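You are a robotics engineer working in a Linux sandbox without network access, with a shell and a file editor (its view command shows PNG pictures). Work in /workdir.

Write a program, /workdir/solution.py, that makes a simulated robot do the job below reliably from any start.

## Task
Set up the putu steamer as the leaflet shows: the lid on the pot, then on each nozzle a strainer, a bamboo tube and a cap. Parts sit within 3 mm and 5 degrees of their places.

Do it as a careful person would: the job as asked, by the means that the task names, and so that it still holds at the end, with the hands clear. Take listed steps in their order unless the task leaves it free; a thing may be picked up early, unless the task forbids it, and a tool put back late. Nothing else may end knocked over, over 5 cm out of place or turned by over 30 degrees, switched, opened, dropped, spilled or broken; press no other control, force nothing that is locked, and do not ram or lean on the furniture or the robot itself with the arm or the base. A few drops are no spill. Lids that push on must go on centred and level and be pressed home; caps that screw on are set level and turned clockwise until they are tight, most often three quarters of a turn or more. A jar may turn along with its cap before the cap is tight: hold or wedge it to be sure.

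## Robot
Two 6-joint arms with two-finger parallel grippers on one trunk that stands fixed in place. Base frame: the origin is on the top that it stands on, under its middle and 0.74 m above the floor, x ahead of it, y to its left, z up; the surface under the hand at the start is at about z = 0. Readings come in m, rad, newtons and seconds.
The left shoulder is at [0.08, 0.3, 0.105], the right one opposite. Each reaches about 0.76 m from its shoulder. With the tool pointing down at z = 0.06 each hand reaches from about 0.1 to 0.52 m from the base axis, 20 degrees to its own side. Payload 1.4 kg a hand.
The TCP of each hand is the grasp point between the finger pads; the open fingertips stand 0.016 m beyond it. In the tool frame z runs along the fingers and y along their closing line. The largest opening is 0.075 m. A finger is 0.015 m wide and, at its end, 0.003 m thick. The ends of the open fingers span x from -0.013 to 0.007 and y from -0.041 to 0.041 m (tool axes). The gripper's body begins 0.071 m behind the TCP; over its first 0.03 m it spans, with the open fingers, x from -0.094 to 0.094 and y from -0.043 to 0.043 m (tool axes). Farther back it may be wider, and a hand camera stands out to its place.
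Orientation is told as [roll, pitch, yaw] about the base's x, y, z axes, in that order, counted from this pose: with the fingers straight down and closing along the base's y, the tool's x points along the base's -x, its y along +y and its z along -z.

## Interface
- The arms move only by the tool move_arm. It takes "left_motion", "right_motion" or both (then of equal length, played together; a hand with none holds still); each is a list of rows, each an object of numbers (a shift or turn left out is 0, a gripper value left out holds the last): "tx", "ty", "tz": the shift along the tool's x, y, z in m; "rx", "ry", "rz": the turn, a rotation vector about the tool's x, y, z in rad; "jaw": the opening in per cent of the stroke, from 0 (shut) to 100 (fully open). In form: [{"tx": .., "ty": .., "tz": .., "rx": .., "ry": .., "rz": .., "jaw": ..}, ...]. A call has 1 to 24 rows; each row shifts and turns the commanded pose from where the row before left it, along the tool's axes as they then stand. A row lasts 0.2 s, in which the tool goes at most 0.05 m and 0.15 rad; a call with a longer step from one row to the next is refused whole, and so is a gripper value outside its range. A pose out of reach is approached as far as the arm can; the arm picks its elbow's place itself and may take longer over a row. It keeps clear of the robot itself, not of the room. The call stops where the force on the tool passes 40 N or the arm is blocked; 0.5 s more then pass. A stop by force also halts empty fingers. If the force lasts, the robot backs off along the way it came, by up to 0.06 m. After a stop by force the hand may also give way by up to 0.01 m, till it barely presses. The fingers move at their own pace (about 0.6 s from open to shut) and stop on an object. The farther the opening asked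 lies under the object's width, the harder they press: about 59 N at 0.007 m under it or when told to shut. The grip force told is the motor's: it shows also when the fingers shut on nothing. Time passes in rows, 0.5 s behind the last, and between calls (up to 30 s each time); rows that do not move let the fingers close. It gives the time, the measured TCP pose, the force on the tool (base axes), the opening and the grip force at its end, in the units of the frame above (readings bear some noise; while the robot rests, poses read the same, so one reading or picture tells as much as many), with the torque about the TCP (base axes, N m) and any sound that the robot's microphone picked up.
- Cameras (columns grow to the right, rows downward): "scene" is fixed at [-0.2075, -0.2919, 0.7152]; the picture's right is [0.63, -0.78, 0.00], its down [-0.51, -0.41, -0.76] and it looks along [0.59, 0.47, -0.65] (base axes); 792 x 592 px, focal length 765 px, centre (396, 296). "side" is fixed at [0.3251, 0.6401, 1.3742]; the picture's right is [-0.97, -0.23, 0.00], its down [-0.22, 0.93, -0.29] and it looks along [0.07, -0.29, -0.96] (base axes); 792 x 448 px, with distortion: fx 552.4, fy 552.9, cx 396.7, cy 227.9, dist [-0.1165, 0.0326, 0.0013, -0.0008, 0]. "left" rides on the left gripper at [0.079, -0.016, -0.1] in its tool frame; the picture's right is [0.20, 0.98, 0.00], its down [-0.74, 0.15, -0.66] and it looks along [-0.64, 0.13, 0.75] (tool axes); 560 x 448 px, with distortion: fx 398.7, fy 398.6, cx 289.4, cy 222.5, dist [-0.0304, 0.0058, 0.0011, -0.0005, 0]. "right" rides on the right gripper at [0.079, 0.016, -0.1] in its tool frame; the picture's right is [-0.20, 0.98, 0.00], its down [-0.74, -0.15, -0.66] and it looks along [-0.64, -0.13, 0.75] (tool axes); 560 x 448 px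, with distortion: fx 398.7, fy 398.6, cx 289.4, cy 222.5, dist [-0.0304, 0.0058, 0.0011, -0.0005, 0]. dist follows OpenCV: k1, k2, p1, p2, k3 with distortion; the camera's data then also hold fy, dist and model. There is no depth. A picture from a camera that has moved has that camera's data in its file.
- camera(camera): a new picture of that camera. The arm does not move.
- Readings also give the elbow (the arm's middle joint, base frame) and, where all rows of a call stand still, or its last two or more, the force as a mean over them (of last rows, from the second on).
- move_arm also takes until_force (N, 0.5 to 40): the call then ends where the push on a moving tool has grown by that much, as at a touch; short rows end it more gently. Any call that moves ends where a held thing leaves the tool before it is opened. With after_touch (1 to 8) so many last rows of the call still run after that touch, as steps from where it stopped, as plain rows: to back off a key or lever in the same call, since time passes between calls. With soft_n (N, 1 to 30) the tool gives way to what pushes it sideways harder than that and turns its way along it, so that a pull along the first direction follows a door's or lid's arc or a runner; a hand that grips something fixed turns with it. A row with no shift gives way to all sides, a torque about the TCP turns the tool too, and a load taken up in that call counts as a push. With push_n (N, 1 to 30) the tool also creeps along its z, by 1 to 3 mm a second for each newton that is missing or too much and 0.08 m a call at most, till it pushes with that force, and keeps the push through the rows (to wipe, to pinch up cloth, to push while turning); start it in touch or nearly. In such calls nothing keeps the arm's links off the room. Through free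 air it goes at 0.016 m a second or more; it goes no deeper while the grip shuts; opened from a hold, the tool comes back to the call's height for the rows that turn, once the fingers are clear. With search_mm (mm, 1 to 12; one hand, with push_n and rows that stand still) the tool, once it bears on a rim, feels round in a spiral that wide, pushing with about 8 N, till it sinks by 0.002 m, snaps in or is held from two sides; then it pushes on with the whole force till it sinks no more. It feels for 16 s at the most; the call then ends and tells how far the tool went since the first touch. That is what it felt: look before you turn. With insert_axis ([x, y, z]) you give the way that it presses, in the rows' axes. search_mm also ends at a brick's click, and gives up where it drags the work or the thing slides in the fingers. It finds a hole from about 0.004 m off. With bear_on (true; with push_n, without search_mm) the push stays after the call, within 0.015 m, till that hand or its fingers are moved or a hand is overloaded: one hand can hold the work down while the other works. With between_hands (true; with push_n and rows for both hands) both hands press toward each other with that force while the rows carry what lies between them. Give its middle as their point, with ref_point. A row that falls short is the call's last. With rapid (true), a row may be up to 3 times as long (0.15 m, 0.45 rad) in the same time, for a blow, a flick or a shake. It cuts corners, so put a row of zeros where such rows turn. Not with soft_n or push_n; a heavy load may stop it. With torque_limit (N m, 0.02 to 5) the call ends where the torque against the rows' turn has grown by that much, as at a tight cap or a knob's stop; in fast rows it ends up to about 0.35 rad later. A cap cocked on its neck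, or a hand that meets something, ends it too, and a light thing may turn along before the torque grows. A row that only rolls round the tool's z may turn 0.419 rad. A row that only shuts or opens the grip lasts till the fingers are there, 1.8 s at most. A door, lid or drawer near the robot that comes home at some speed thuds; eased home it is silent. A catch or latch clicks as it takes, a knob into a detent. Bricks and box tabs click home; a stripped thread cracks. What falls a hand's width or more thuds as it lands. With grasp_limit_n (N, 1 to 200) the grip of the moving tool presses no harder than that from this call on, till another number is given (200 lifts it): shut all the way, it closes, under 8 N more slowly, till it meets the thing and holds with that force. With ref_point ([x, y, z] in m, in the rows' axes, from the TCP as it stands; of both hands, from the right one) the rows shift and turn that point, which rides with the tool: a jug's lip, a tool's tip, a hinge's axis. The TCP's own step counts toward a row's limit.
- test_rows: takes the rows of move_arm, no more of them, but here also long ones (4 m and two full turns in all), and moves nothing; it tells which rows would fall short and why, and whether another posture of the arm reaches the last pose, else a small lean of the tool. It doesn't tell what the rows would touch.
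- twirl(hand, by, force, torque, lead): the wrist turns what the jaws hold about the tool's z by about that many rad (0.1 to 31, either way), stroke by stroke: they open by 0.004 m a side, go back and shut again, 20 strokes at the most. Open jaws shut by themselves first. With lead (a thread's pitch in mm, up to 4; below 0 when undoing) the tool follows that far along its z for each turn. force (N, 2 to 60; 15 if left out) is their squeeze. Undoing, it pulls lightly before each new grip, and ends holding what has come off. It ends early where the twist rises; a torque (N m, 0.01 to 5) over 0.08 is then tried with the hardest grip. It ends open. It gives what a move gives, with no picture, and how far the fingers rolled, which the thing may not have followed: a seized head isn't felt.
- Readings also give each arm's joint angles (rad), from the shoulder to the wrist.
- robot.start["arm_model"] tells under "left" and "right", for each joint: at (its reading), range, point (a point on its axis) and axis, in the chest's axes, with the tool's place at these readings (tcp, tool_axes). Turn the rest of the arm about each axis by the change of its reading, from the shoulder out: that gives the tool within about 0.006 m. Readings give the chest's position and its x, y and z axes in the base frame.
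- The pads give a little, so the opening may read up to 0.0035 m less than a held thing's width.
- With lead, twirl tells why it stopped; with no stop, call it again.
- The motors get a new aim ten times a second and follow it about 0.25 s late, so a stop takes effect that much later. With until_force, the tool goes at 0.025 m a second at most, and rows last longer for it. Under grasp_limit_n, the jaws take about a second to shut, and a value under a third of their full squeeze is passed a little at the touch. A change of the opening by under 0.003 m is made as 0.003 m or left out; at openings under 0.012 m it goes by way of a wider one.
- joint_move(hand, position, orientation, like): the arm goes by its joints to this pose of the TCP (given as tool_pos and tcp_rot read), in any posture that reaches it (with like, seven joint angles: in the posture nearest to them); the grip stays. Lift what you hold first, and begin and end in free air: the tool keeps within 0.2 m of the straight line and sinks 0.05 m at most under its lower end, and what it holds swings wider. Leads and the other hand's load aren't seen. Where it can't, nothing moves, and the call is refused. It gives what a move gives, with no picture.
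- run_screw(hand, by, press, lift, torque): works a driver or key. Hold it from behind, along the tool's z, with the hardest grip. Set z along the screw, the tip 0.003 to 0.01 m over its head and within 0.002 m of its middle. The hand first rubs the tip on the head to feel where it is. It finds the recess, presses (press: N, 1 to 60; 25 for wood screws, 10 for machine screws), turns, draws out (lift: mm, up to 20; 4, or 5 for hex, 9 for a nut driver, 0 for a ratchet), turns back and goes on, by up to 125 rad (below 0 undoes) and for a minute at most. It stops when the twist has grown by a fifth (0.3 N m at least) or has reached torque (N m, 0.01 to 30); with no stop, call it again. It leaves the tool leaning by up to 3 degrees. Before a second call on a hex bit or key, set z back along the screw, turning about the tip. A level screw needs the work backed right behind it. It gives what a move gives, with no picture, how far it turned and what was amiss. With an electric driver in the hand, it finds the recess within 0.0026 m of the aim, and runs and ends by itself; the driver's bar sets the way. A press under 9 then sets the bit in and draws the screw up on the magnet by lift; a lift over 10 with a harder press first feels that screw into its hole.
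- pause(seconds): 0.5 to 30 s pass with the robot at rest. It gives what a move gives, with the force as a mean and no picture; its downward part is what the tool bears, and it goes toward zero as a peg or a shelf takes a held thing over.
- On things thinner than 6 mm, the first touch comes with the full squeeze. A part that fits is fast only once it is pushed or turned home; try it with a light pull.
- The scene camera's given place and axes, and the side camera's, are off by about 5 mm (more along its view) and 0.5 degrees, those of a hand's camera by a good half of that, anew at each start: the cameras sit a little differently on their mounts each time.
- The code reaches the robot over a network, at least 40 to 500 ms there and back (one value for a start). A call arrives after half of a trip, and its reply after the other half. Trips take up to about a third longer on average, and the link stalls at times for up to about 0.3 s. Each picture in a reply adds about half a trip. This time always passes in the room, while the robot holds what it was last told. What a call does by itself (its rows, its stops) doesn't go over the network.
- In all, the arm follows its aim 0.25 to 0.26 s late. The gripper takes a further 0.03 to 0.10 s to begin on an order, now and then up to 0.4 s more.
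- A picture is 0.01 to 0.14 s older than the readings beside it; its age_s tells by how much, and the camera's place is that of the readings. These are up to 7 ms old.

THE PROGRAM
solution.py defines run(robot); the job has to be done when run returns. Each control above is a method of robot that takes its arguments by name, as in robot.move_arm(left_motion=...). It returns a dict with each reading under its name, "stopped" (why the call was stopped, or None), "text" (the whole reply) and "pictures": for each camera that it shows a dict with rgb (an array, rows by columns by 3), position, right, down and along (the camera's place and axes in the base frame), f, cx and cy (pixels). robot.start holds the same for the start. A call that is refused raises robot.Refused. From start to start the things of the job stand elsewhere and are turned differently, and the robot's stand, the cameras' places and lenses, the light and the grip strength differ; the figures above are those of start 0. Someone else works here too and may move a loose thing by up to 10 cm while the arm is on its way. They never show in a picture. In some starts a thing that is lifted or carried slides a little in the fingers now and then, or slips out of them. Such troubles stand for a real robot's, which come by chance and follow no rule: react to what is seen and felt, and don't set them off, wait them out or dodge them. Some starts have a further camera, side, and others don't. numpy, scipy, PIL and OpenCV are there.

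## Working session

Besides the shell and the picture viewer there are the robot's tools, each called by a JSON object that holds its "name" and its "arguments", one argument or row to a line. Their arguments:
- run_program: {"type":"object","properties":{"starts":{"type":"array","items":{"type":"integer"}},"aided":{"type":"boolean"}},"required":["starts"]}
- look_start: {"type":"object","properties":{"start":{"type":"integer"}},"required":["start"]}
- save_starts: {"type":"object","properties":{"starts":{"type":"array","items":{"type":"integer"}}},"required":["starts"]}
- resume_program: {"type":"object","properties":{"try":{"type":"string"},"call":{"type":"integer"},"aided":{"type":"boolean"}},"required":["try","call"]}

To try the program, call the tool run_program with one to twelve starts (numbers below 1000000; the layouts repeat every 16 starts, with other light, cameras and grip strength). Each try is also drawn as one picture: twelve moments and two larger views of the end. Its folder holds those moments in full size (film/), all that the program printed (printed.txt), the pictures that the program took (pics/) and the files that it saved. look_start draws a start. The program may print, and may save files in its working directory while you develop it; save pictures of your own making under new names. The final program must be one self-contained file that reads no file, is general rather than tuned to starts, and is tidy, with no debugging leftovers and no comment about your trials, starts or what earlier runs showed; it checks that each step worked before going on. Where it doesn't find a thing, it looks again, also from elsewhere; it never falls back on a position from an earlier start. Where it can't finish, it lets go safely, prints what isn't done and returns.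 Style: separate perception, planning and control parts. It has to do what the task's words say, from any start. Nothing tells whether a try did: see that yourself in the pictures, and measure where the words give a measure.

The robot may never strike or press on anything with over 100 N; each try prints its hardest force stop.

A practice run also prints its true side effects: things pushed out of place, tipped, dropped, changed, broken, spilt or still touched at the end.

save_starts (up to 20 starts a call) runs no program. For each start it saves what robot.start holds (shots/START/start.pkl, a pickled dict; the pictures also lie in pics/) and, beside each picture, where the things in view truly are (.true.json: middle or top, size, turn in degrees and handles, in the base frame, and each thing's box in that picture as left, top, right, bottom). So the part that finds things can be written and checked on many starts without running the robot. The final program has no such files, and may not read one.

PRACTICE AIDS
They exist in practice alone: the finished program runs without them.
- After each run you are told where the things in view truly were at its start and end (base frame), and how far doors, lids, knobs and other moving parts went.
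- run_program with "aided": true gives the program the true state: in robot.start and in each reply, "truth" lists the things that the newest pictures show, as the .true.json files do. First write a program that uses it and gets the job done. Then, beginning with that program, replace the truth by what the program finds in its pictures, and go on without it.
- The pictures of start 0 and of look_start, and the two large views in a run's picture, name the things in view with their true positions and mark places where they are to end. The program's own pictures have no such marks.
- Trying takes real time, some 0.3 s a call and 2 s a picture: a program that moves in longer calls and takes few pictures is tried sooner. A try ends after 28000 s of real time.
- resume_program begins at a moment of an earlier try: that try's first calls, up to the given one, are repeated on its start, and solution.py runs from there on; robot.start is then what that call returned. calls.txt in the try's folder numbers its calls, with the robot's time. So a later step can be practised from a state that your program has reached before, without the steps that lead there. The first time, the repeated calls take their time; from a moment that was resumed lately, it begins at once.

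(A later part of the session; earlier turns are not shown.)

```bash
cat /tmp/bash_jobs.1000/f33d634e4400/rc; ps aux | grep t16 | head; tail -n 40 /tmp/t90.txt /tmp/t0.txt /tmp/s87.txt /tmp/s180.txt /tmp/s0.txt /tmp/c134.txt /tmp/c180.txt /tmp/c0.txt
```

```text
0
agent     7885  0.0  0.0   4320  2668 ?        S    20:34   0:00 grep t16
==> /tmp/t90.txt <==
66 [0.43 0.05] pot 0.146 at -67 axis-vs-radial 119 leaf 0.10 TROUBLE
74 [ 0.31 -0.1 ] pot 0.133 at -87 axis-vs-radial 103 leaf 0.14 TROUBLE
75 [0.29 0.01] pot 0.130 at -82 axis-vs-radial 104 leaf 0.17 TROUBLE
91 [ 0.31 -0.  ] pot 0.136 at -70 axis-vs-radial 64 leaf 0.15 TROUBLE
102 [0.26 0.23] pot 0.136 at -137 axis-vs-radial 93 leaf 0.22 TROUBLE
104 [0.52 0.16] pot 0.148 at -21 axis-vs-radial 180 leaf 0.14 TROUBLE
108 [0.44 0.4 ] pot 0.138 at 82 axis-vs-radial 123 leaf 0.26 TROUBLE
109 [0.29 0.26] pot 0.142 at 157 axis-vs-radial 79 leaf 0.28 TROUBLE
151 [0.23 0.24] pot 0.159 at -155 axis-vs-radial 121 leaf 0.35 TROUBLE
152 [0.52 0.2 ] pot 0.135 at -7 axis-vs-radial 59 leaf 0.16 TROUBLE
168 [0.39 0.37] pot 0.135 at 101 axis-vs-radial 91 leaf 0.35 TROUBLE
174 [0.35 0.07] pot 0.124 at -85 axis-vs-radial 94 leaf 0.16 TROUBLE
175 [0.71 0.3 ] pot 0.425 at -17 axis-vs-radial 88 leaf 0.04 TROUBLE
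176 [0.25 0.22] pot 0.152 at 170 axis-vs-radial 93 leaf 0.34 TROUBLE
187 [0.33 0.26] pot 0.127 at 126 axis-vs-radial 82 leaf 0.29 TROUBLE
tube 90.0 bad 15 of 128 raked 0 214s

==> /tmp/t0.txt <==
3 [0.61 0.28] pot 0.159 at -1 axis-vs-radial 3 leaf 0.09 TROUBLE
tube 0.0 bad 1 of 64 raked 0 60s

==> /tmp/s87.txt <==
1 [0.38 0.03] pot 0.168 at -79 axis-vs-radial 100 leaf 0.25 TROUBLE
11 [0.15 0.24] pot 0.219 at -179 axis-vs-radial 17 leaf 0.40 TROUBLE
13 [0.39 0.28] pot 0.119 at 113 axis-vs-radial 132 leaf 0.24 TROUBLE
17 [0.41 0.07] pot 0.126 at -68 axis-vs-radial 54 leaf 0.28 TROUBLE
21 [0.19 0.31] pot 0.168 at 169 axis-vs-radial 165 leaf 0.39 TROUBLE
22 [0.48 0.66] pot 0.356 at 63 axis-vs-radial 121 leaf 0.29 TROUBLE
24 [0.34 0.35] pot 0.121 at 125 axis-vs-radial 92 leaf 0.36 TROUBLE
26 [ 0.21 -0.15] pot 0.234 at -98 axis-vs-radial 38 leaf 0.11 TROUBLE
27 [0.21 0.17] pot 0.138 at -167 axis-vs-radial 16 leaf 0.32 TROUBLE
32 [0.45 0.27] pot 0.169 at 89 axis-vs-radial 70 leaf 0.26 l>L87 TROUBLE
34 [0.55 0.25] pot 0.145 at 35 axis-vs-radial 94 leaf 0.13 TROUBLE
37 [0.23 0.25] pot 0.121 at -172 axis-vs-radial 15 leaf 0.33 TROUBLE
38 [0.54 0.54] pot 0.279 at 43 axis-vs-radial 34 leaf 0.21 l>L87 TROUBLE
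40 [0.41 0.11] pot 0.130 at -71 axis-vs-radial 122 leaf 0.17 TROUBLE
47 [0.18 0.29] pot 0.118 at -162 axis-vs-radial 93 leaf 0.36 TROUBLE
48 [0.4  0.29] pot 0.170 at 109 axis-vs-radial 127 leaf 0.30 l>L87 TROUBLE
50 [0.27 0.36] pot 0.219 at 147 axis-vs-radial 108 leaf 0.38 l>L87 l>L87 l>L87 l>L87 l>L87 l>L87 l>L87
59 [0.16 0.13] pot 0.178 at -150 axis-vs-radial 176 leaf 0.33 l>L87 l>L87 l>L87 l>L87 l>L87 l>L87 l>L87
strainer 87.0 bad 18 of 64 raked 0 500s

==> /tmp/s180.txt <==
6 [0.32 0.5 ] pot 0.171 at 95 axis-vs-radial 162 leaf 0.31 l>L88 l>L87 TROUBLE
11 [0.15 0.24] pot 0.219 at -179 axis-vs-radial 163 leaf 0.40 r>L88 TROUBLE
17 [0.41 0.07] pot 0.126 at -68 axis-vs-radial 126 leaf 0.28 TROUBLE
22 [0.48 0.66] pot 0.356 at 63 axis-vs-radial 59 leaf 0.29 l>L88 l>L87 TROUBLE
38 [0.54 0.54] pot 0.279 at 43 axis-vs-radial 146 leaf 0.21 l>L88 l>L87 TROUBLE
45 [0.33 0.27] pot 0.129 at 141 axis-vs-radial 6 leaf 0.26 l>L88 l>L87 l>L87 l>L87 l>L87 l>L87 l>L87
47 [0.18 0.29] pot 0.118 at -162 axis-vs-radial 87 leaf 0.36 TROUBLE
strainer 180.0 bad 7 of 48 raked 2 598s

==> /tmp/s0.txt <==
17 [0.41 0.07] pot 0.126 at -68 axis-vs-radial 86 leaf 0.28 TROUBLE
47 [0.18 0.29] pot 0.118 at -162 axis-vs-radial 151 leaf 0.36 TROUBLE
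strainer 0.0 bad 2 of 48 raked 1 84s

==> /tmp/c134.txt <==
0 [0.29 0.03] pot 0.124 at -100 axis-vs-radial 122 leaf 0.19 TROUBLE
2 [0.5  0.05] pot 0.177 at -44 axis-vs-radial 159 leaf 0.05 TROUBLE
4 [0.32 0.19] pot 0.131 at -108 axis-vs-radial 60 leaf 0.22 TROUBLE
6 [0.31 0.21] pot 0.123 at -115 axis-vs-radial 131 leaf 0.18 TROUBLE
14 [0.26 0.24] pot 0.133 at 177 axis-vs-radial 75 leaf 0.32 TROUBLE
15 [0.25 0.47] pot 0.128 at 97 axis-vs-radial 128 leaf 0.42 TROUBLE
30 [0.36 0.07] pot 0.126 at -80 axis-vs-radial 64 leaf 0.15 TROUBLE
32 [0.22 0.15] pot 0.153 at -161 axis-vs-radial 130 leaf 0.31 TROUBLE
36 [0.37 0.19] pot 0.128 at -86 axis-vs-radial 39 leaf 0.19 TROUBLE
37 [ 0.32 -0.15] pot 0.394 at -83 axis-vs-radial 178 leaf 0.02 TROUBLE
38 [0.44 0.24] pot 0.125 at -53 axis-vs-radial 48 leaf 0.10 TROUBLE
39 [0.38 0.17] pot 0.133 at -88 axis-vs-radial 66 leaf 0.22 TROUBLE
47 [0.42 0.33] pot 0.130 at -16 axis-vs-radial 97 leaf 0.24 TROUBLE
53 [0.21 0.35] pot 0.174 at 155 axis-vs-radial 143 leaf 0.41 TROUBLE
54 [0.34 0.46] pot 0.131 at 91 axis-vs-radial 45 leaf 0.28 TROUBLE
60 [0.18 0.35] pot 0.241 at 166 axis-vs-radial 161 leaf 0.41 TROUBLE
cap 134.0 bad 16 of 64 raked 0 163s

==> /tmp/c180.txt <==
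15 [0.25 0.47] pot 0.128 at 97 axis-vs-radial 52 leaf 0.42 l>L88 l>L134 l>L134 l>L134 l>L134 l>L134 l>L134
cap 180.0 bad 1 of 32 raked 0 151s

==> /tmp/c0.txt <==
cap 0.0 bad 0 of 64 raked 1 75s
```

```bash
cd /workdir/dev; cat hook.py; cat rep.py; cat src/g_wsight.py
```

```text
# ---------------- development hook ----------------
import pickle as _pk, io as _io, time as _tm, traceback as _tb, os as _os
_CONST={n:globals()[n] for n in ('POT','LID','STRAINER','TUBE','CAP','LEAFLET')}
class _P(_pk.Pickler):
    def persistent_id(s,o):
        if isinstance(o,type) and globals().get(o.__name__) is o and o.__module__==World.__module__: return o.__name__
        for n,v in _CONST.items():
            if o is v: return n
def _dumps(o):
    b=_io.BytesIO(); _P(b).dump(o); return b.getvalue()
_NOSIDE=False
_L={'f':None,'n':0,'t':0,'truth':[],'calls':0}
def _log(*a): print(*a,file=_L['f'],flush=True)
_NAME={'putu pot':POT,'nozzle lid':LID,'brass strainer':STRAINER,'bamboo tube':TUBE,'wooden cap':CAP}
def _v(x,k=1e3,n=1): return '['+' '.join(f'{a*k:.{n}f}' for a in np.ravel(x))+']'
class _R:
    def __init__(s,r):
        s.r=r; s.start=r.start; s.Refused=r.Refused
        if _NOSIDE: s.start=dict(r.start,pictures={k:v for k,v in r.start['pictures'].items() if k!='side'})
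    def __getattr__(s,name):
        def f(**k):
            _L['calls']+=1; r=getattr(s.r,name)(**k)
            if 'time_s' in r: _L['t']=r['time_s']
            if name=='camera': _L['truth']=r.get('truth',[])
            _L['reply']=r
            return r
        return f
def _err(th):
    c=carry(th.frame(),th.part.middle); T=[t for t in _L['truth'] if _NAME.get(t['name']) is th.part]
    if not T: return ''
    t=min(T,key=lambda t:np.linalg.norm(c-t['centre'])); return _v(c-t['centre'],n=0)+(f"t{t['tilt']:.0f}" if t.get('tilt') else '')
_look=Sight.look
def _look2(s,name,reply=None):
    if reply is None: reply=s.robot.camera(camera=name)
    else: _L['truth']=s.robot.start.get('truth',[])
    data=reply['pictures'][name]
    _L['n']+=1; _L['v']=[]; t0=_tm.process_time()
    open(f"looks/{_L['n']:03d}.pkl",'wb').write(_dumps(dict(name=name,data=data,world=s.world,palettes=s.palettes,truth=_L['truth'],merit=s.leaflet_merit,sight={k:v for k,v in s.__dict__.items() if k!='robot'})))
    old=list(s.world.things); r=_look(s,name,reply)
    _log(f"  #{_L['n']} {name} c{_L['calls']} {_tm.process_time()-t0:.1f}s",*[f'{a}{_err(th) if r.get(th)=="seen" else ""}' for th,a in _L['v']],*[f'NEW:{th.part.name[:3]}{_v(th.position,1,2)}{"L%.0f"%(lean_of(th.frame())/DEG) if lean_of(th.frame())>.05 else ""}{_err(th)}' for th in s.world.things if th not in old],*[f'DEL:{th.part.name[:3]}{_v(th.position,1,2)}' for th in old if th not in s.world.things])
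    return r
Sight.look=_look2
_follow=View.follow
def _follow2(s,th):
    s.last=None; s.world.belief.surprise=-1; r=_follow(s,th); f=s.last
    if f is not None and (r!='hidden' or s.arm and f.count>20) or r=='gone':
        _L['v'].append((th,f"{th.part.name[:3]}{'*' if isinstance(th.carrier,Arm) else ''}:{'' if r=='seen' else r.upper()}"+(f"{f.support:.2f}"+(f"s{f.spots}" if f.spots else '')+(f"x{s.world.belief.surprise:.0f}" if s.world.belief.surprise>15 else '') if f else '')))
    return r
View.follow=_follow2
_call=Hand.call
_DROP={}
_D={'th':None,'n':0,'rng':None}
def _drop(s,control,k):
    th=s.planner.world.held(s.arm); key=s.arm.side+'_motion'
    if not th or not s.arm.load or control!='move_arm' or not _DROP.get(th.part.name) or th.fallen: return None
    if _D['th'] is not th: _D.update(th=th,n=int(_D['rng'].integers(8,42)))
    rows=k[key]
    if _D['n']>=len(rows): _D['n']-=len(rows); return None
    i=_D['n']; rows=[dict(r) for r in rows[:i+3]]+[{}]; rows[i]['jaw']=min(100,100*(s.arm.opening+.008)/.075); _DROP[th.part.name]-=1; _D['th']=None
    _call(s,control,**{key:rows[:24]}); _call(s,control,**{key:[{'jaw':0}]}); s.told=None; _log('INJECTED DROP',th.part.name)
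    return 'the held thing left the tool (test)'
def _call2(s,control,**k):
    r=_drop(s,control,k) or _call(s,control,**k); a=s.arm; rows=k.get(a.side+'_motion',[]); rp=_L['reply']
    e='' if s.told is None else _v((a.model.tool(s.order(a.joints)-s.trim)-a.model.tool(s.told-s.trim))[:3,3])
    T=a.tool(); _log(f"    c{_L['calls']} {_L['t']:.0f}s {a.side[0]} {control[0]}{len(rows)} at{_v(T[:3,3],n=1)} t{np.degrees(np.arctan2(-T[2,0],-T[2,2])):.0f} err{e} F{_v(rp[a.side+'_wrist_force'],1,0)} gap{a.opening*1e3:.1f}",r or '')
    return r
Hand.call=_call2
_miss=Seat.miss
def _miss2(s,th):
    r=_miss(s,th)
    if not th.seat and np.linalg.norm(r[0])<.03: _log(f'      miss {_v((inverse(standing(s.frame()[:3,3]))@th.frame())[:3,3])} lean {r[2]/DEG:.1f}')
    return r
Seat.miss=_miss2
def _wrap(cls,name):
    f=getattr(cls,name)
    def g(s,*a,**k):
        _log(f"{name}",*[f'{x.part.name}{_v(x.position,1,3)}' for x in a if isinstance(x,Thing)],*[x.name for x in a if isinstance(x,Part)],*[f'seat{x.nozzle}' for x in a if isinstance(x,Seat)],*[f'spot{_v(x.place,1,2)}L{x.lean/DEG:.0f}' for x in a if isinstance(x,Spot)],f"(cpu {_tm.process_time()-_L['t0']:.0f})")
        return f(s,*a,**k)
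    setattr(cls,name,g)
for _n,_f in list(Job.__dict__.items()):
    if callable(_f) and _n not in ('__init__','placed','next_step','check','watch','do','grips','direct_plan','survey','switch_to','step','audit','undone','onward_plan','handy_places','carry_out','bring','let_go','forget_failures','awkward_things','relay_plan','trying_at') and not isinstance(_f,staticmethod): _wrap(Job,_n)
_init=Trouble.__init__
def _init2(s,*a): _init(s,*a); _log('TROUBLE',*a)
Trouble.__init__=_init2
_run=run
def run(robot):
    _os.makedirs('looks',exist_ok=True); _L.update(f=open('log.txt','w'),n=0,calls=0,t0=_tm.process_time())
    _D['rng']=np.random.default_rng(int(robot.start['pictures']['scene']['rgb'].sum()))
    try: _run(_R(robot))
    except BaseException: _log(_tb.format_exc()); raise
import sys,glob,re
for d in sorted(glob.glob(f'/workdir/runs/{sys.argv[1]}_*'),key=lambda d:int(d.split('start')[1])):
    L=open(d+'/log.txt').read().split('\n'); P=open(d+'/printed.txt').read()
    t=[l for l in L if l.startswith('    c')]
    print('==',d.split('/')[-1],'placed',sum(l.startswith('release') for l in L),P.strip().split('\n')[-1][:80],'|',t[-1].split()[:2] if t else '','looks',sum(l.startswith('  #') for l in L))
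    last=''
    for i,l in enumerate(L):
        if re.match(r'(take|put|release|fill|rest|lay|rake|begin|inspect)',l): last=l.split('(')[0]
        if l.startswith('TROUBLE') or 'Error' in l or re.search(r'\*:(MISSED|GONE|HIDDEN)',l): print('   ',i+1,last,'|',l[:170] if not l.startswith('  #') else l.split()[0]+' '+re.search(r'\S+\*:\S+',l).group(0))


def rank(thing):
    return PARTS.index(thing.part)


class Sight:
    """Takes pictures and keeps the world up to date with them."""

    def __init__(self, robot, world):
        self.robot, self.world = robot, world
        self.palettes = {name: Palette() for name in robot.start["pictures"]}
        self.leaflet_merit = 0.0
        self.upset = False
        self.promise = np.zeros(len(SEARCH_GRID))
        self.suspect([0.4, 0.1, 0], 0.3)

    def suspect(self, place, reach):
        """Marks the table around a place as worth searching."""
        self.promise += np.exp(-0.5 * (np.linalg.norm(SEARCH_GRID - place, axis=1) / reach) ** 2) / reach ** 2

    def look(self, name, reply=None):
        """Takes in a camera's picture, a new one unless a reply is given. Returns a verdict on each thing."""
        world, arm = self.world, self.world.arms.get(name)
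        reply = reply or self.robot.camera(camera=name)
        picture = Picture(reply["pictures"][name])
        if arm:
            arm.note(picture.reported @ inverse(arm.mount))
        view = View(world, name, picture, self.palettes[name])
        if arm and not arm.fingers_seen and arm.opening > FULL_OPENING - 1 * MM:
            view.measure_seat()
        if not arm and self.leaflet_merit < 0.7:
            frame, merit = view.find_leaflet()
            if merit > max(self.leaflet_merit, 0.5):
                world.leaflet, self.leaflet_merit = frame, merit
        hints = [thing for thing in world.things if self.upset and not thing.confirmed]
        verdicts = {thing: self.update(view, thing) for thing in sorted(world.things, key=rank)
                    if thing not in hints and not (thing.part is POT and world.bears(thing))}
        for part in PARTS:
            if not self.knows_all(part):
                view.discover(part, self.perches(part), [0.0, *part.falls] if self.upset else [0.0])
            verdicts.update({thing: self.update(view, thing) for thing in world.of(part) if thing in hints})
            self.weed(part, view)
        ground = carry(inverse(view.camera()), SEARCH_GRID)
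        self.promise *= 1 - (0.7 if arm else 0.2) * view.share("table", ground[:, None], view.hider())[0] * (
            np.linalg.norm(ground, axis=1) < (0.5 if arm else 2))
        return verdicts

    def look_round(self):
        """Looks through all fixed cameras."""
        for name in self.world.fixed:
            self.look(name)

    def perches(self, part):
        """Where a part may be; once something has fallen, that isn't on the table alone."""
        if self.upset and part is LID:
            return [ON_TABLE, *ASKEW]
        return [ON_TABLE, ON_LID] if self.upset and any(lid.seat for lid in self.world.of(LID)) else [ON_TABLE]

    def update(self, view, thing):
        """Follows a thing; where it doesn't fit, it may have been pushed a little or have slid in the fingers."""
        verdict = view.follow(thing)
        held = view.arm and thing.carrier is view.arm
        for scale in (1, 2.5) if held else (1,):
            if view.arm and (verdict == "missed" or held and verdict == "gone"):
                self.world.belief.fade(view.arm.offsets, 1, np.full(6, 0.1 * DEG))
                raised_up = thing.carrier or thing.position[2] > 5 * MM
                thing.loosen(*scale * np.array((7, 20, 5, 5) if raised_up else (0, 20, 8, 0)))
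                verdict = view.follow(thing)
        if verdict == "seen" and (view.arm or not thing.carrier):
            thing.misses = 0
        elif verdict in ("missed", "gone"):
            thing.misses += 1
            if not thing.carrier and (verdict == "gone" or thing.misses > 3):
                self.lose(thing)
        return verdict

    def lose(self, thing):
        self.suspect(thing.position * [1, 1, 0], 0.1)
        self.world.forget(thing)

    def lose_fallen(self, thing):
        """Takes in that a thing has fallen: it may lie any way up, and may have pushed others."""
        self.lose(thing)
        self.upset = True
        for other in self.world.things:
            if not other.carrier and other.part is not POT:
                other.loosen(0, 5, 4, 0)

    def knows_all(self, part):
        sure = [thing for thing in self.world.of(part) if thing.carrier or thing.confirmed and not thing.misses]
        return len(sure) >= part.count

    def weed(self, part, view):
        """Drops the sightings of a kind of part that are ruled out by surer ones."""
        sure = [thing for thing in self.world.of(part) if thing.carrier or thing.confirmed and thing in view.fits]
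        for thing in self.world.loose(part):
            if thing not in sure and (len(sure) >= part.count or not thing.confirmed and self.knows_all(part)):
                self.world.forget(thing)
```

```bash
cd /workdir/dev; cat src/g_view.py
```

```text
# ======================================================================================================
# Perception: finding and following the things in a picture
# ======================================================================================================

COLOURS = {  # log(red / green) and log(blue / green), counted from those of the table top
    "table": ((0.02, 0), (-0.15, -0.05)),
    "grey": ((0.31, 0.03), (0.37, -0.12), (0.47, -0.02)),
    "bamboo": ((0.36, -0.55), (0.37, -0.75), (0.4, -1.0), (0.3, -1.3)),
    "brass": ((0.54, -0.68), (0.58, -0.95), (0.6, -1.25)),
    "wood": ((0.66, -0.22), (0.75, -0.36), (0.87, -0.62))}
LIKENESS = {"bamboo": {"brass": 0.5}, "brass": {"bamboo": 0.5}}
GROUND = np.stack(np.meshgrid(np.arange(-0.1, 0.95, 4 * MM), np.arange(-0.6, 0.85, 4 * MM), [0.0]), -1).reshape(-1, 3)
GROUND = GROUND[np.hypot(GROUND[:, 0] - 0.06, np.abs(GROUND[:, 1]) - 0.3) < 0.85]
SEARCH_GRID = GROUND[(np.rint(GROUND[:, :2] / (4 * MM)) % 8 == 0).all(axis=1) & (GROUND[:, 0] > 0.05)] + [0, 0, 0.01]
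WORK_AREA = SEARCH_GRID[np.linalg.norm(SEARCH_GRID - [0.35, 0.2, 0], axis=1) < 0.33]

Perch = collections.namedtuple("Perch", "level tilt height")  # a height to rest at; the spreads in degrees and mm
ON_TABLE, ON_LID, ASKEW = Perch(0.0, 0.1, 0.3), Perch(0.082, 7, 5), (Perch(0.01, 9, 15), Perch(0.06, 7, 10))


class Palette:
    """Sorts one camera's pixels by colour, taking the table top as the measure of its colour cast."""

    def __init__(self):
        self.samples = np.tile([-0.34, -0.07], (5, 1))

    def sort(self, picture, bare):
        """The index of each pixel's colour; `bare` are pixels that should show the table top."""
        levels = np.log(picture.smooth + 4)
        hues = levels[..., ::2] - levels[..., 1:2]
        shown = hues[bare[:, 1].astype(int), bare[:, 0].astype(int)]
        self.samples = np.vstack([self.samples, shown[shown[:, 0] < -0.16]])[-2000:]
        some = self.samples[::len(self.samples) // 300 + 1]
        crowded = some[(cdist(some, self.samples) < 0.06).sum(axis=1).argmax()]
        table = np.median(self.samples[np.linalg.norm(self.samples - crowded, axis=1) < 0.08], axis=0)
        hues = hues - table.astype(np.float32)
        gaps = [np.minimum.reduce([(hues[..., 0] - a) ** 2 + (hues[..., 1] - b) ** 2 for a, b in shades])
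                for shades in COLOURS.values()]
        return np.argmin(gaps, axis=0)


def patch_points(part, frames):
    """Points that a camera sees inside and just outside the coloured patch of a part at these poses in its frame."""
    angles = DEG * np.array([0, 35, 65, 82, 90, 98, 115, 145, 180, -145, -115, -98, -90, -82, -65, -35])
    low, high = part.patch
    eye = inverse(frames)[..., :3, 3]
    rise = np.clip(-2 * np.cos(angles), -0.5, 0.5) * np.sign(eye[..., 2:] - (low + high) / 2)
    around = angles + bearing(eye)[..., None]

    def ring(radius, span):
        return carry(frames, np.stack([radius * np.cos(around), radius * np.sin(around),
                                       (low + high) / 2 + span * rise], axis=-1))

    inside = [ring(0.8 * part.radius, 0.95 * (high - low)), ring(0.4 * part.radius, 0.5 * (high - low))]
    sideways = 1 - np.abs(unit(eye)[..., 2:])
    return np.concatenate(inside, axis=-2), ring(1.05 * part.radius + 5 * MM, high - low + 16 * MM * sideways ** 2)


class View:
    """One picture set in the world, which it updates."""

    def __init__(self, world, name, picture, palette):
        self.world, self.name, self.picture = world, name, picture
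        self.arm = world.arms.get(name)
        self.fits = {}
        self.robot = [(Beads(STAND_BEADS), np.eye(4), 8 * MM)]
        for arm in world.arms.values():
            if arm is not self.arm:
                self.robot.append((arm.beads(arm.joints), np.eye(4), 12 * MM))
        ground = carry(inverse(self.camera()), WORK_AREA)
        pixels = picture.project(ground)
        self.classes = palette.sort(picture, pixels[picture.contains(pixels) & ~self.hider()(ground)])

    def camera(self, state=None):
        return self.world.camera(self.name, state)

    def covers(self, without):
        """All that may be in the way of the camera: shapes, their poses and their margins."""
        covers = self.robot + [(shape, frame, 1.5 * MM if isinstance(shape, Part) else 10 * MM)
                               for shape, frame in self.world.bodies(without)]
        if self.arm:
            shapes = self.arm.model.fingers(self.arm.opening) + [PALM]
            covers += [(shape, self.arm.tool(), 1 * MM) for shape in shapes]
        return covers

    def hider(self, without=(), around=None, reach=0.0):
        """A test for which points in the camera's frame are covered; it is quicker near a given place."""
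        camera = self.camera()
        covers = [(shape, inverse(frame) @ camera, margin) for shape, frame, margin in self.covers(without)]
        if around is not None:
            covers = [(shape, lens, margin) for shape, lens, margin in covers
                      if shape.hides(carry(lens, around[None]), lens[:3, 3], margin + reach)[0]]

        def hidden(points):
            near = points.reshape(-1, 3) - 4 * MM * unit(points.reshape(-1, 3))
            found = np.zeros(len(near), bool)
            for shape, lens, margin in covers:
                found |= shape.hides(carry(lens, near), lens[:3, 3], margin)
            return found.reshape(points.shape[:-1])
        return hidden

    def shows(self, colour, points):
        """How like a colour the pixels of some points in the camera's frame are, from 0 to 1."""
        alike = {colour: 1.0, **LIKENESS.get(colour, {})}
        pixels = np.rint(self.picture.project(points)).astype(int)
        rows, columns = pixels[..., 1].clip(0, self.picture.height - 1), pixels[..., 0].clip(0, self.picture.width - 1)
        return np.array([alike.get(name, 0.0) for name in COLOURS])[self.classes[rows, columns]]

    def share(self, colour, points, hidden=None):
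        """For each group of points, the share that is in view and the share of these that shows a colour."""
        seen = self.picture.contains(self.picture.project(points))
        if hidden:
            seen = seen & ~hidden(points)
        return seen.mean(axis=-1), (seen * self.shows(colour, points)).sum(axis=-1) / (seen.sum(axis=-1) + 0.1)

    def brightness(self, points):
        return sample(self.picture.smooth[..., 1], self.picture.project(points).reshape(-1, points.shape[-2], 2))

    # --- following known things ---

    def expect(self, thing):
        """A thing's pose in the camera's frame, its covariance, and how far off it may be at the most."""
        expected, doubt = self.world.belief.predict(lambda states: inverse(self.camera(states)) @ thing.frame(states))
        return expected, doubt, 3 * np.sqrt(np.linalg.eigvalsh(doubt[3:, 3:])[-1])

    def bears_out(self, part, fit, hidden):
        """Whether edges and colour both speak for a part's fit."""
        self.last = fit
        in_view, coloured = self.share(part.colour, patch_points(part, fit.frame)[0], hidden)
        return (fit.support > part.support and fit.count >= 20 and in_view > 0.25
                and coloured > np.clip(1.6 - 2 * fit.support, 0.15, 0.55))

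    def follow(self, thing):
        """Looks for a thing where it should be. Tells whether it is "seen", "gone", "missed" or "hidden"."""
        part = thing.part
        expected, doubt, scatter = self.expect(thing)
        middle = carry(expected, part.middle)
        twins = [np.linalg.norm(other.position - thing.position) for other in self.world.of(part) if other is not thing]
        if (middle[2] < 0.02 or not self.picture.contains(self.picture.project(middle), -150)
                or scatter > max(0.7 * min(twins, default=1.0), part.radius)):
            return "hidden"
        hidden = self.hider([thing], middle, np.hypot(part.radius, part.height / 2) + scatter)
        in_view, coloured = self.share(part.colour, patch_points(part, expected)[0], hidden)
        outline_tells = not self.arm and thing.confirmed and not thing.carrier
        if in_view < 0.15 and not outline_tells:
            return "hidden"
        fit = Tracker(self.picture, part, hidden).fit(expected, doubt)
        sure = thing.confirmed or fit.support > part.support + 0.1
        if self.bears_out(part, fit, hidden) and sure and self.take(thing, fit):
            return "seen"
        if (outline_tells and fit.count >= 60 and fit.support < 0.2
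                or in_view > 0.5 and coloured < 0.15 and scatter < 1.2 * part.radius):
            return "gone"
        return "missed" if in_view > 0.75 and middle[2] < 0.45 else "hidden"

    def take(self, thing, fit):
        """Lets a fit correct the thing's pose and the camera's, once a hand's camera has seen the thing."""
        def miss(states):
            return step_between(fit.frame, inverse(self.camera(states)) @ thing.frame(states))

        if self.arm or thing.confirmed:
            information = fit.information / (1 + fit.count / 150)
            if not any(self.world.belief.observe(miss, trust * information, gate=40) for trust in (1, 0.15)):
                return False
            if not thing.confirmed:
                self.world.footprints.append(thing.position)
            thing.confirmed = True
        if self.arm and not thing.seat and self.other_side_up(thing, fit):
            thing.put(thing.frame() @ thing.part.overturn, spreads(0.5, 0.01, 1, 0.5), thing.carrier)
            thing.loosen(6 * thing.on_side, 4 * thing.on_side, 0, 0)
        self.fits[thing] = fit
        return True

    def other_side_up(self, thing, fit):
        """Whether a clear view of one of a thing's faces belies what was taken for its top, the face with the holes."""
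        part = thing.part
        if not len(part.spots):
            return False
        top_shows = inverse(fit.frame)[2, 3] > part.middle[2]
        frame = fit.frame if top_shows else fit.frame @ part.overturn
        face, hidden = carry(frame, part.spots), self.hider([thing])
        clear = (part.radius * self.picture.focal[0] / face[0, 2] > 23
                 and self.share(part.colour, face, hidden)[0] > 0.8
                 and unit(inverse(frame)[:3, 3] - part.spots[0])[2] > 0.45)
        return clear and top_shows != bool(Tracker(self.picture, part, hidden).match_spots(frame))

    def measure_seat(self):
        """Finds out from the open fingers how the hand's camera really sits."""
        def tool(states):
            return inverse(self.arm.lens(states))

        fingers = Wire(FINGER_EDGES * [1, self.arm.model.sign, 1])
        fit = Tracker(self.picture, fingers, lambda points: np.zeros(len(points), bool)).fit(
            *self.world.belief.predict(tool))
        if fit.support > 0.75:
            doubt = inverse(fit.information + 1e-6 * np.eye(6)) + np.diag(np.square(spreads(0.2, 0.2, 0.4, 0.4)))
            self.arm.fingers_seen = self.world.belief.observe(lambda states: step_between(fit.frame, tool(states)),
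                                                              inverse(doubt), gate=40)

    # --- finding new things ---

    def candidates(self, part, level, lean, unseen):
        """Poses with a lean, at a height, in which the part covers a patch of its colour and outline in the
        picture; each with a score, the best first."""
        world, camera = self.world, self.camera()
        lens, hidden = inverse(camera), self.hider(unseen)
        yaws = [0.0] if abs(np.sin(lean)) < 0.1 else DEG * np.arange(0, 360, 20)
        attitudes = part.resting([0, 0, 0], turn_about(2, yaws) @ turn_about(1, lean))
        height = carry(attitudes[0], [0, 0, part.patch.mean()])[2]
        feet = GROUND[::1 if part.radius < 0.05 else 3] + [0, 0, level]
        if level and part is not LID:
            feet = feet[np.linalg.norm(feet - world.of(POT)[0].position, axis=1) < np.hypot(LID.radius, level)]
        tops = carry(lens, feet + [0, 0, height])
        keep = camera[2, 3] - level - height > 0.3 * np.linalg.norm(tops, axis=1)
        keep &= self.picture.contains(self.picture.project(tops)) & (self.shows(part.colour, tops) > 0)
        feet = feet[keep][~hidden(tops[keep])]
        if world.leaflet is not None:
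            feet = feet[LEAFLET.distance(carry(inverse(world.leaflet), feet + [0, 0, height])) > 0.5 * part.radius]
        feet = feet[::len(feet) * len(yaws) // 20000 + 1]
        frames = shifted(attitudes, feet[:, None]).reshape(-1, 4, 4)
        inside, outside = patch_points(part, lens @ frames)
        rough = self.share(part.colour, inside)[1] - 0.6 * self.share(part.colour, outside)[1]
        order = [index for index in np.argsort(-rough)[:600] if rough[index] > 0.42]
        frames, inside, outside = frames[order], inside[order], outside[order]
        in_view, coloured = self.share(part.colour, inside, hidden)
        around, spilt = self.share(part.colour, outside, hidden)
        ground = self.share("table", outside, hidden)[1] + (level > 0) * self.share("grey", outside, hidden)[1]
        scores = (coloured - spilt + 0.1 * in_view) * (in_view > 0.6) * (around > 0.5) * (ground > 0.35)
        middles, found = carry(frames, part.middle), []
        for index in np.argsort(-scores):
            alike = [other for other in found if flat_distance(middles[index], middles[other]) < 1.6 * part.radius]
            if scores[index] > 0.62 and (not alike or len(alike) == 1 and frames[index, :3, 2] @ frames[alike[0], :3, 2] < 0.3):
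                found.append(index)
        return [(scores[index], frames[index]) for index in found[:(part.count + 2) * min(len(yaws), 2)]]

    def knob_agrees(self, part, frame, hidden):
        """Tells the lid from the pot: the middle of the disc is in view, and dark on the lid alone."""
        if part not in (LID, POT):
            return True
        middle = carry(frame, np.vstack([circle(radius, 12) for radius in (0.008, 0.016, 0.024)]) + [0, 0, part.patch[1]])
        plate = self.brightness(carry(frame, circle(0.04, 24) + [0, 0, part.patch[1]]))
        dark = self.brightness(middle).min() / (np.median(plate) + 1)
        return self.share("grey", middle, hidden)[0] > 0.9 and (dark < 0.6) == (part is LID)

    def sightings(self, part, perch, lean, unseen):
        """Where the picture shows a part with a lean on a perch: how well it fits, the pose and the fit."""
        for score, frame in self.candidates(part, perch.level, lean, unseen):
            slack = 3 + 5 * np.linalg.norm(frame[:3, 3] - self.camera()[:3, 3]) + 40 * part.radius
            yaw = 28 if not part.round else 0.01 + 12 * abs(np.sin(lean))
            spread = spreads(perch.tilt + 3 * abs(np.sin(lean)), yaw, slack, perch.height)
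            guess = Thing(part, self.world.belief, frame, spread, self.world.scratch)
            expected, doubt, scatter = self.expect(guess)
            if any(other not in unseen for other in self.rivals(guess, scatter)):
                continue
            hidden = self.hider(unseen, carry(expected, part.middle), np.hypot(part.radius, part.height / 2) + scatter)
            fit = Tracker(self.picture, part, hidden).fit(expected, doubt)
            if (fit.support > part.support + 0.1 and self.bears_out(part, fit, hidden)
                    and self.knob_agrees(part, fit.frame, hidden)):
                turned = yaw_of(self.camera() @ fit.frame @ inverse(frame))
                frame = part.resting(guess.position, turn_about(2, turned) @ frame[:3, :3])
                spread[2:5] = spreads(0, min(yaw, 5), 50 if self.arm else 2 * slack, 0)[2:5]
                yield fit.merit + 0.5 * score - perch.level, frame, spread, scatter, fit

    def rivals(self, thing, scatter):
        """The known things of a kind that are so close to one as to be the same."""
        part = thing.part
        return [other for other in self.world.of(part) if np.linalg.norm(
            carry(other.frame(), part.middle) - carry(thing.frame(), part.middle)) < max(part.radius, part.height / 2) + scatter / 2]

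    def discover(self, part, perches, leans):
        """Adds the things of a kind that the picture shows and that aren't known yet."""
        world = self.world
        unseen = [thing for thing in world.things if thing not in self.fits and not thing.carrier]
        found = [sighting for perch in perches for lean in leans for sighting in self.sightings(part, perch, lean, unseen)]
        for _, frame, spread, scatter, fit in sorted(found, key=lambda sighting: -sighting[0]):
            rivals = self.rivals(Thing(part, world.belief, frame, spread, world.scratch), scatter)
            middle = carry(fit.frame, part.middle)
            if any(other not in unseen for other in rivals) or any(
                    other.part is part and part.hides(carry(inverse(seen.frame), 1.5 * middle[None]), inverse(seen.frame)[:3, 3])[0]
                    for other, seen in self.fits.items()):
                continue
            if not self.arm and any(other.confirmed and not other.misses for other in rivals):
                for other in rivals:
                    other.misses += 1
                continue
            thing = Thing(part, world.belief, frame, spread)
            if self.take(thing, fit):
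                world.things = [other for other in world.things if other not in rivals] + [thing]

    # --- the leaflet ---

    def leaflet_scores(self, frames):
        """How well the leaflet's face at these poses covers print, with the table top before it."""
        corners = MM * LEAFLET_FACE
        shares = np.array(list(itertools.product(np.linspace(0.03, 0.97, 7), (0.04, 0.35, 0.65, 0.95))))
        face = corners[0] + shares @ [corners[1] - corners[0], corners[3] - corners[0]]
        front = np.linspace(corners[0], corners[1], 9) + [0, -0.02, 0]
        frames = inverse(self.camera()) @ frames
        face, front = carry(frames, face), carry(frames, front)
        in_view, bare = self.share("table", face)
        edges = cv2.blur(np.minimum(np.linalg.norm(self.picture.directions, axis=2), 0.3), (9, 9)) / 0.3
        printed = sample(edges, self.picture.project(face)).sum(axis=1) / (in_view * face.shape[1] + 6)
        facing = carry(inverse(frames), np.zeros(3)) @ np.cross(corners[1] - corners[0], corners[3] - corners[0]) > 0
        return (printed - 2 * bare + 0.5 * self.share("table", front)[1]) * facing * (in_view > 0.3)

    def find_leaflet(self):
        """The leaflet's pose and how well the picture bears it out; it stands facing the work."""
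        places = np.array(list(itertools.product(np.arange(0.2, 0.95, 0.025), np.arange(-0.7, 0.8, 0.025), [0])))
        inward = np.arctan2(0.15 - places[:, 1], 0.3 - places[:, 0]) + np.pi / 2
        frames = standing(places, inward + np.arange(-60, 61, 10)[:, None] * DEG).reshape(-1, 4, 4)
        frames = frames[np.argsort(-self.leaflet_scores(frames))[:40]]
        for size in (1.0, 0.5):
            steps = size * np.array(list(itertools.product((-0.02, 0, 0.02), (-0.012, 0, 0.012), (-0.08, 0, 0.08))))
            frames = (frames[:, None] @ standing(steps * [1, 1, 0], steps[:, 2])).reshape(-1, 4, 4)
            frames = frames[np.argsort(-self.leaflet_scores(frames))[:40]]
        best, lens = Fit(np.eye(4)), inverse(self.camera())
        doubt = np.diag(np.square([0.7 * DEG, 0.7 * DEG, 2.5 * DEG, 25 * MM, 12 * MM, 6 * MM]))
        tracker = Tracker(self.picture, LEAFLET_EDGES, self.hider([LEAFLET]))
        for frame in frames[::13]:
            fit = tracker.fit(lens @ frame, doubt)
            best = fit if fit.merit > best.merit else best
        found = self.camera() @ best.frame
        return standing(found[:3, 3] * [1, 1, 0], yaw_of(found)), best.merit
```

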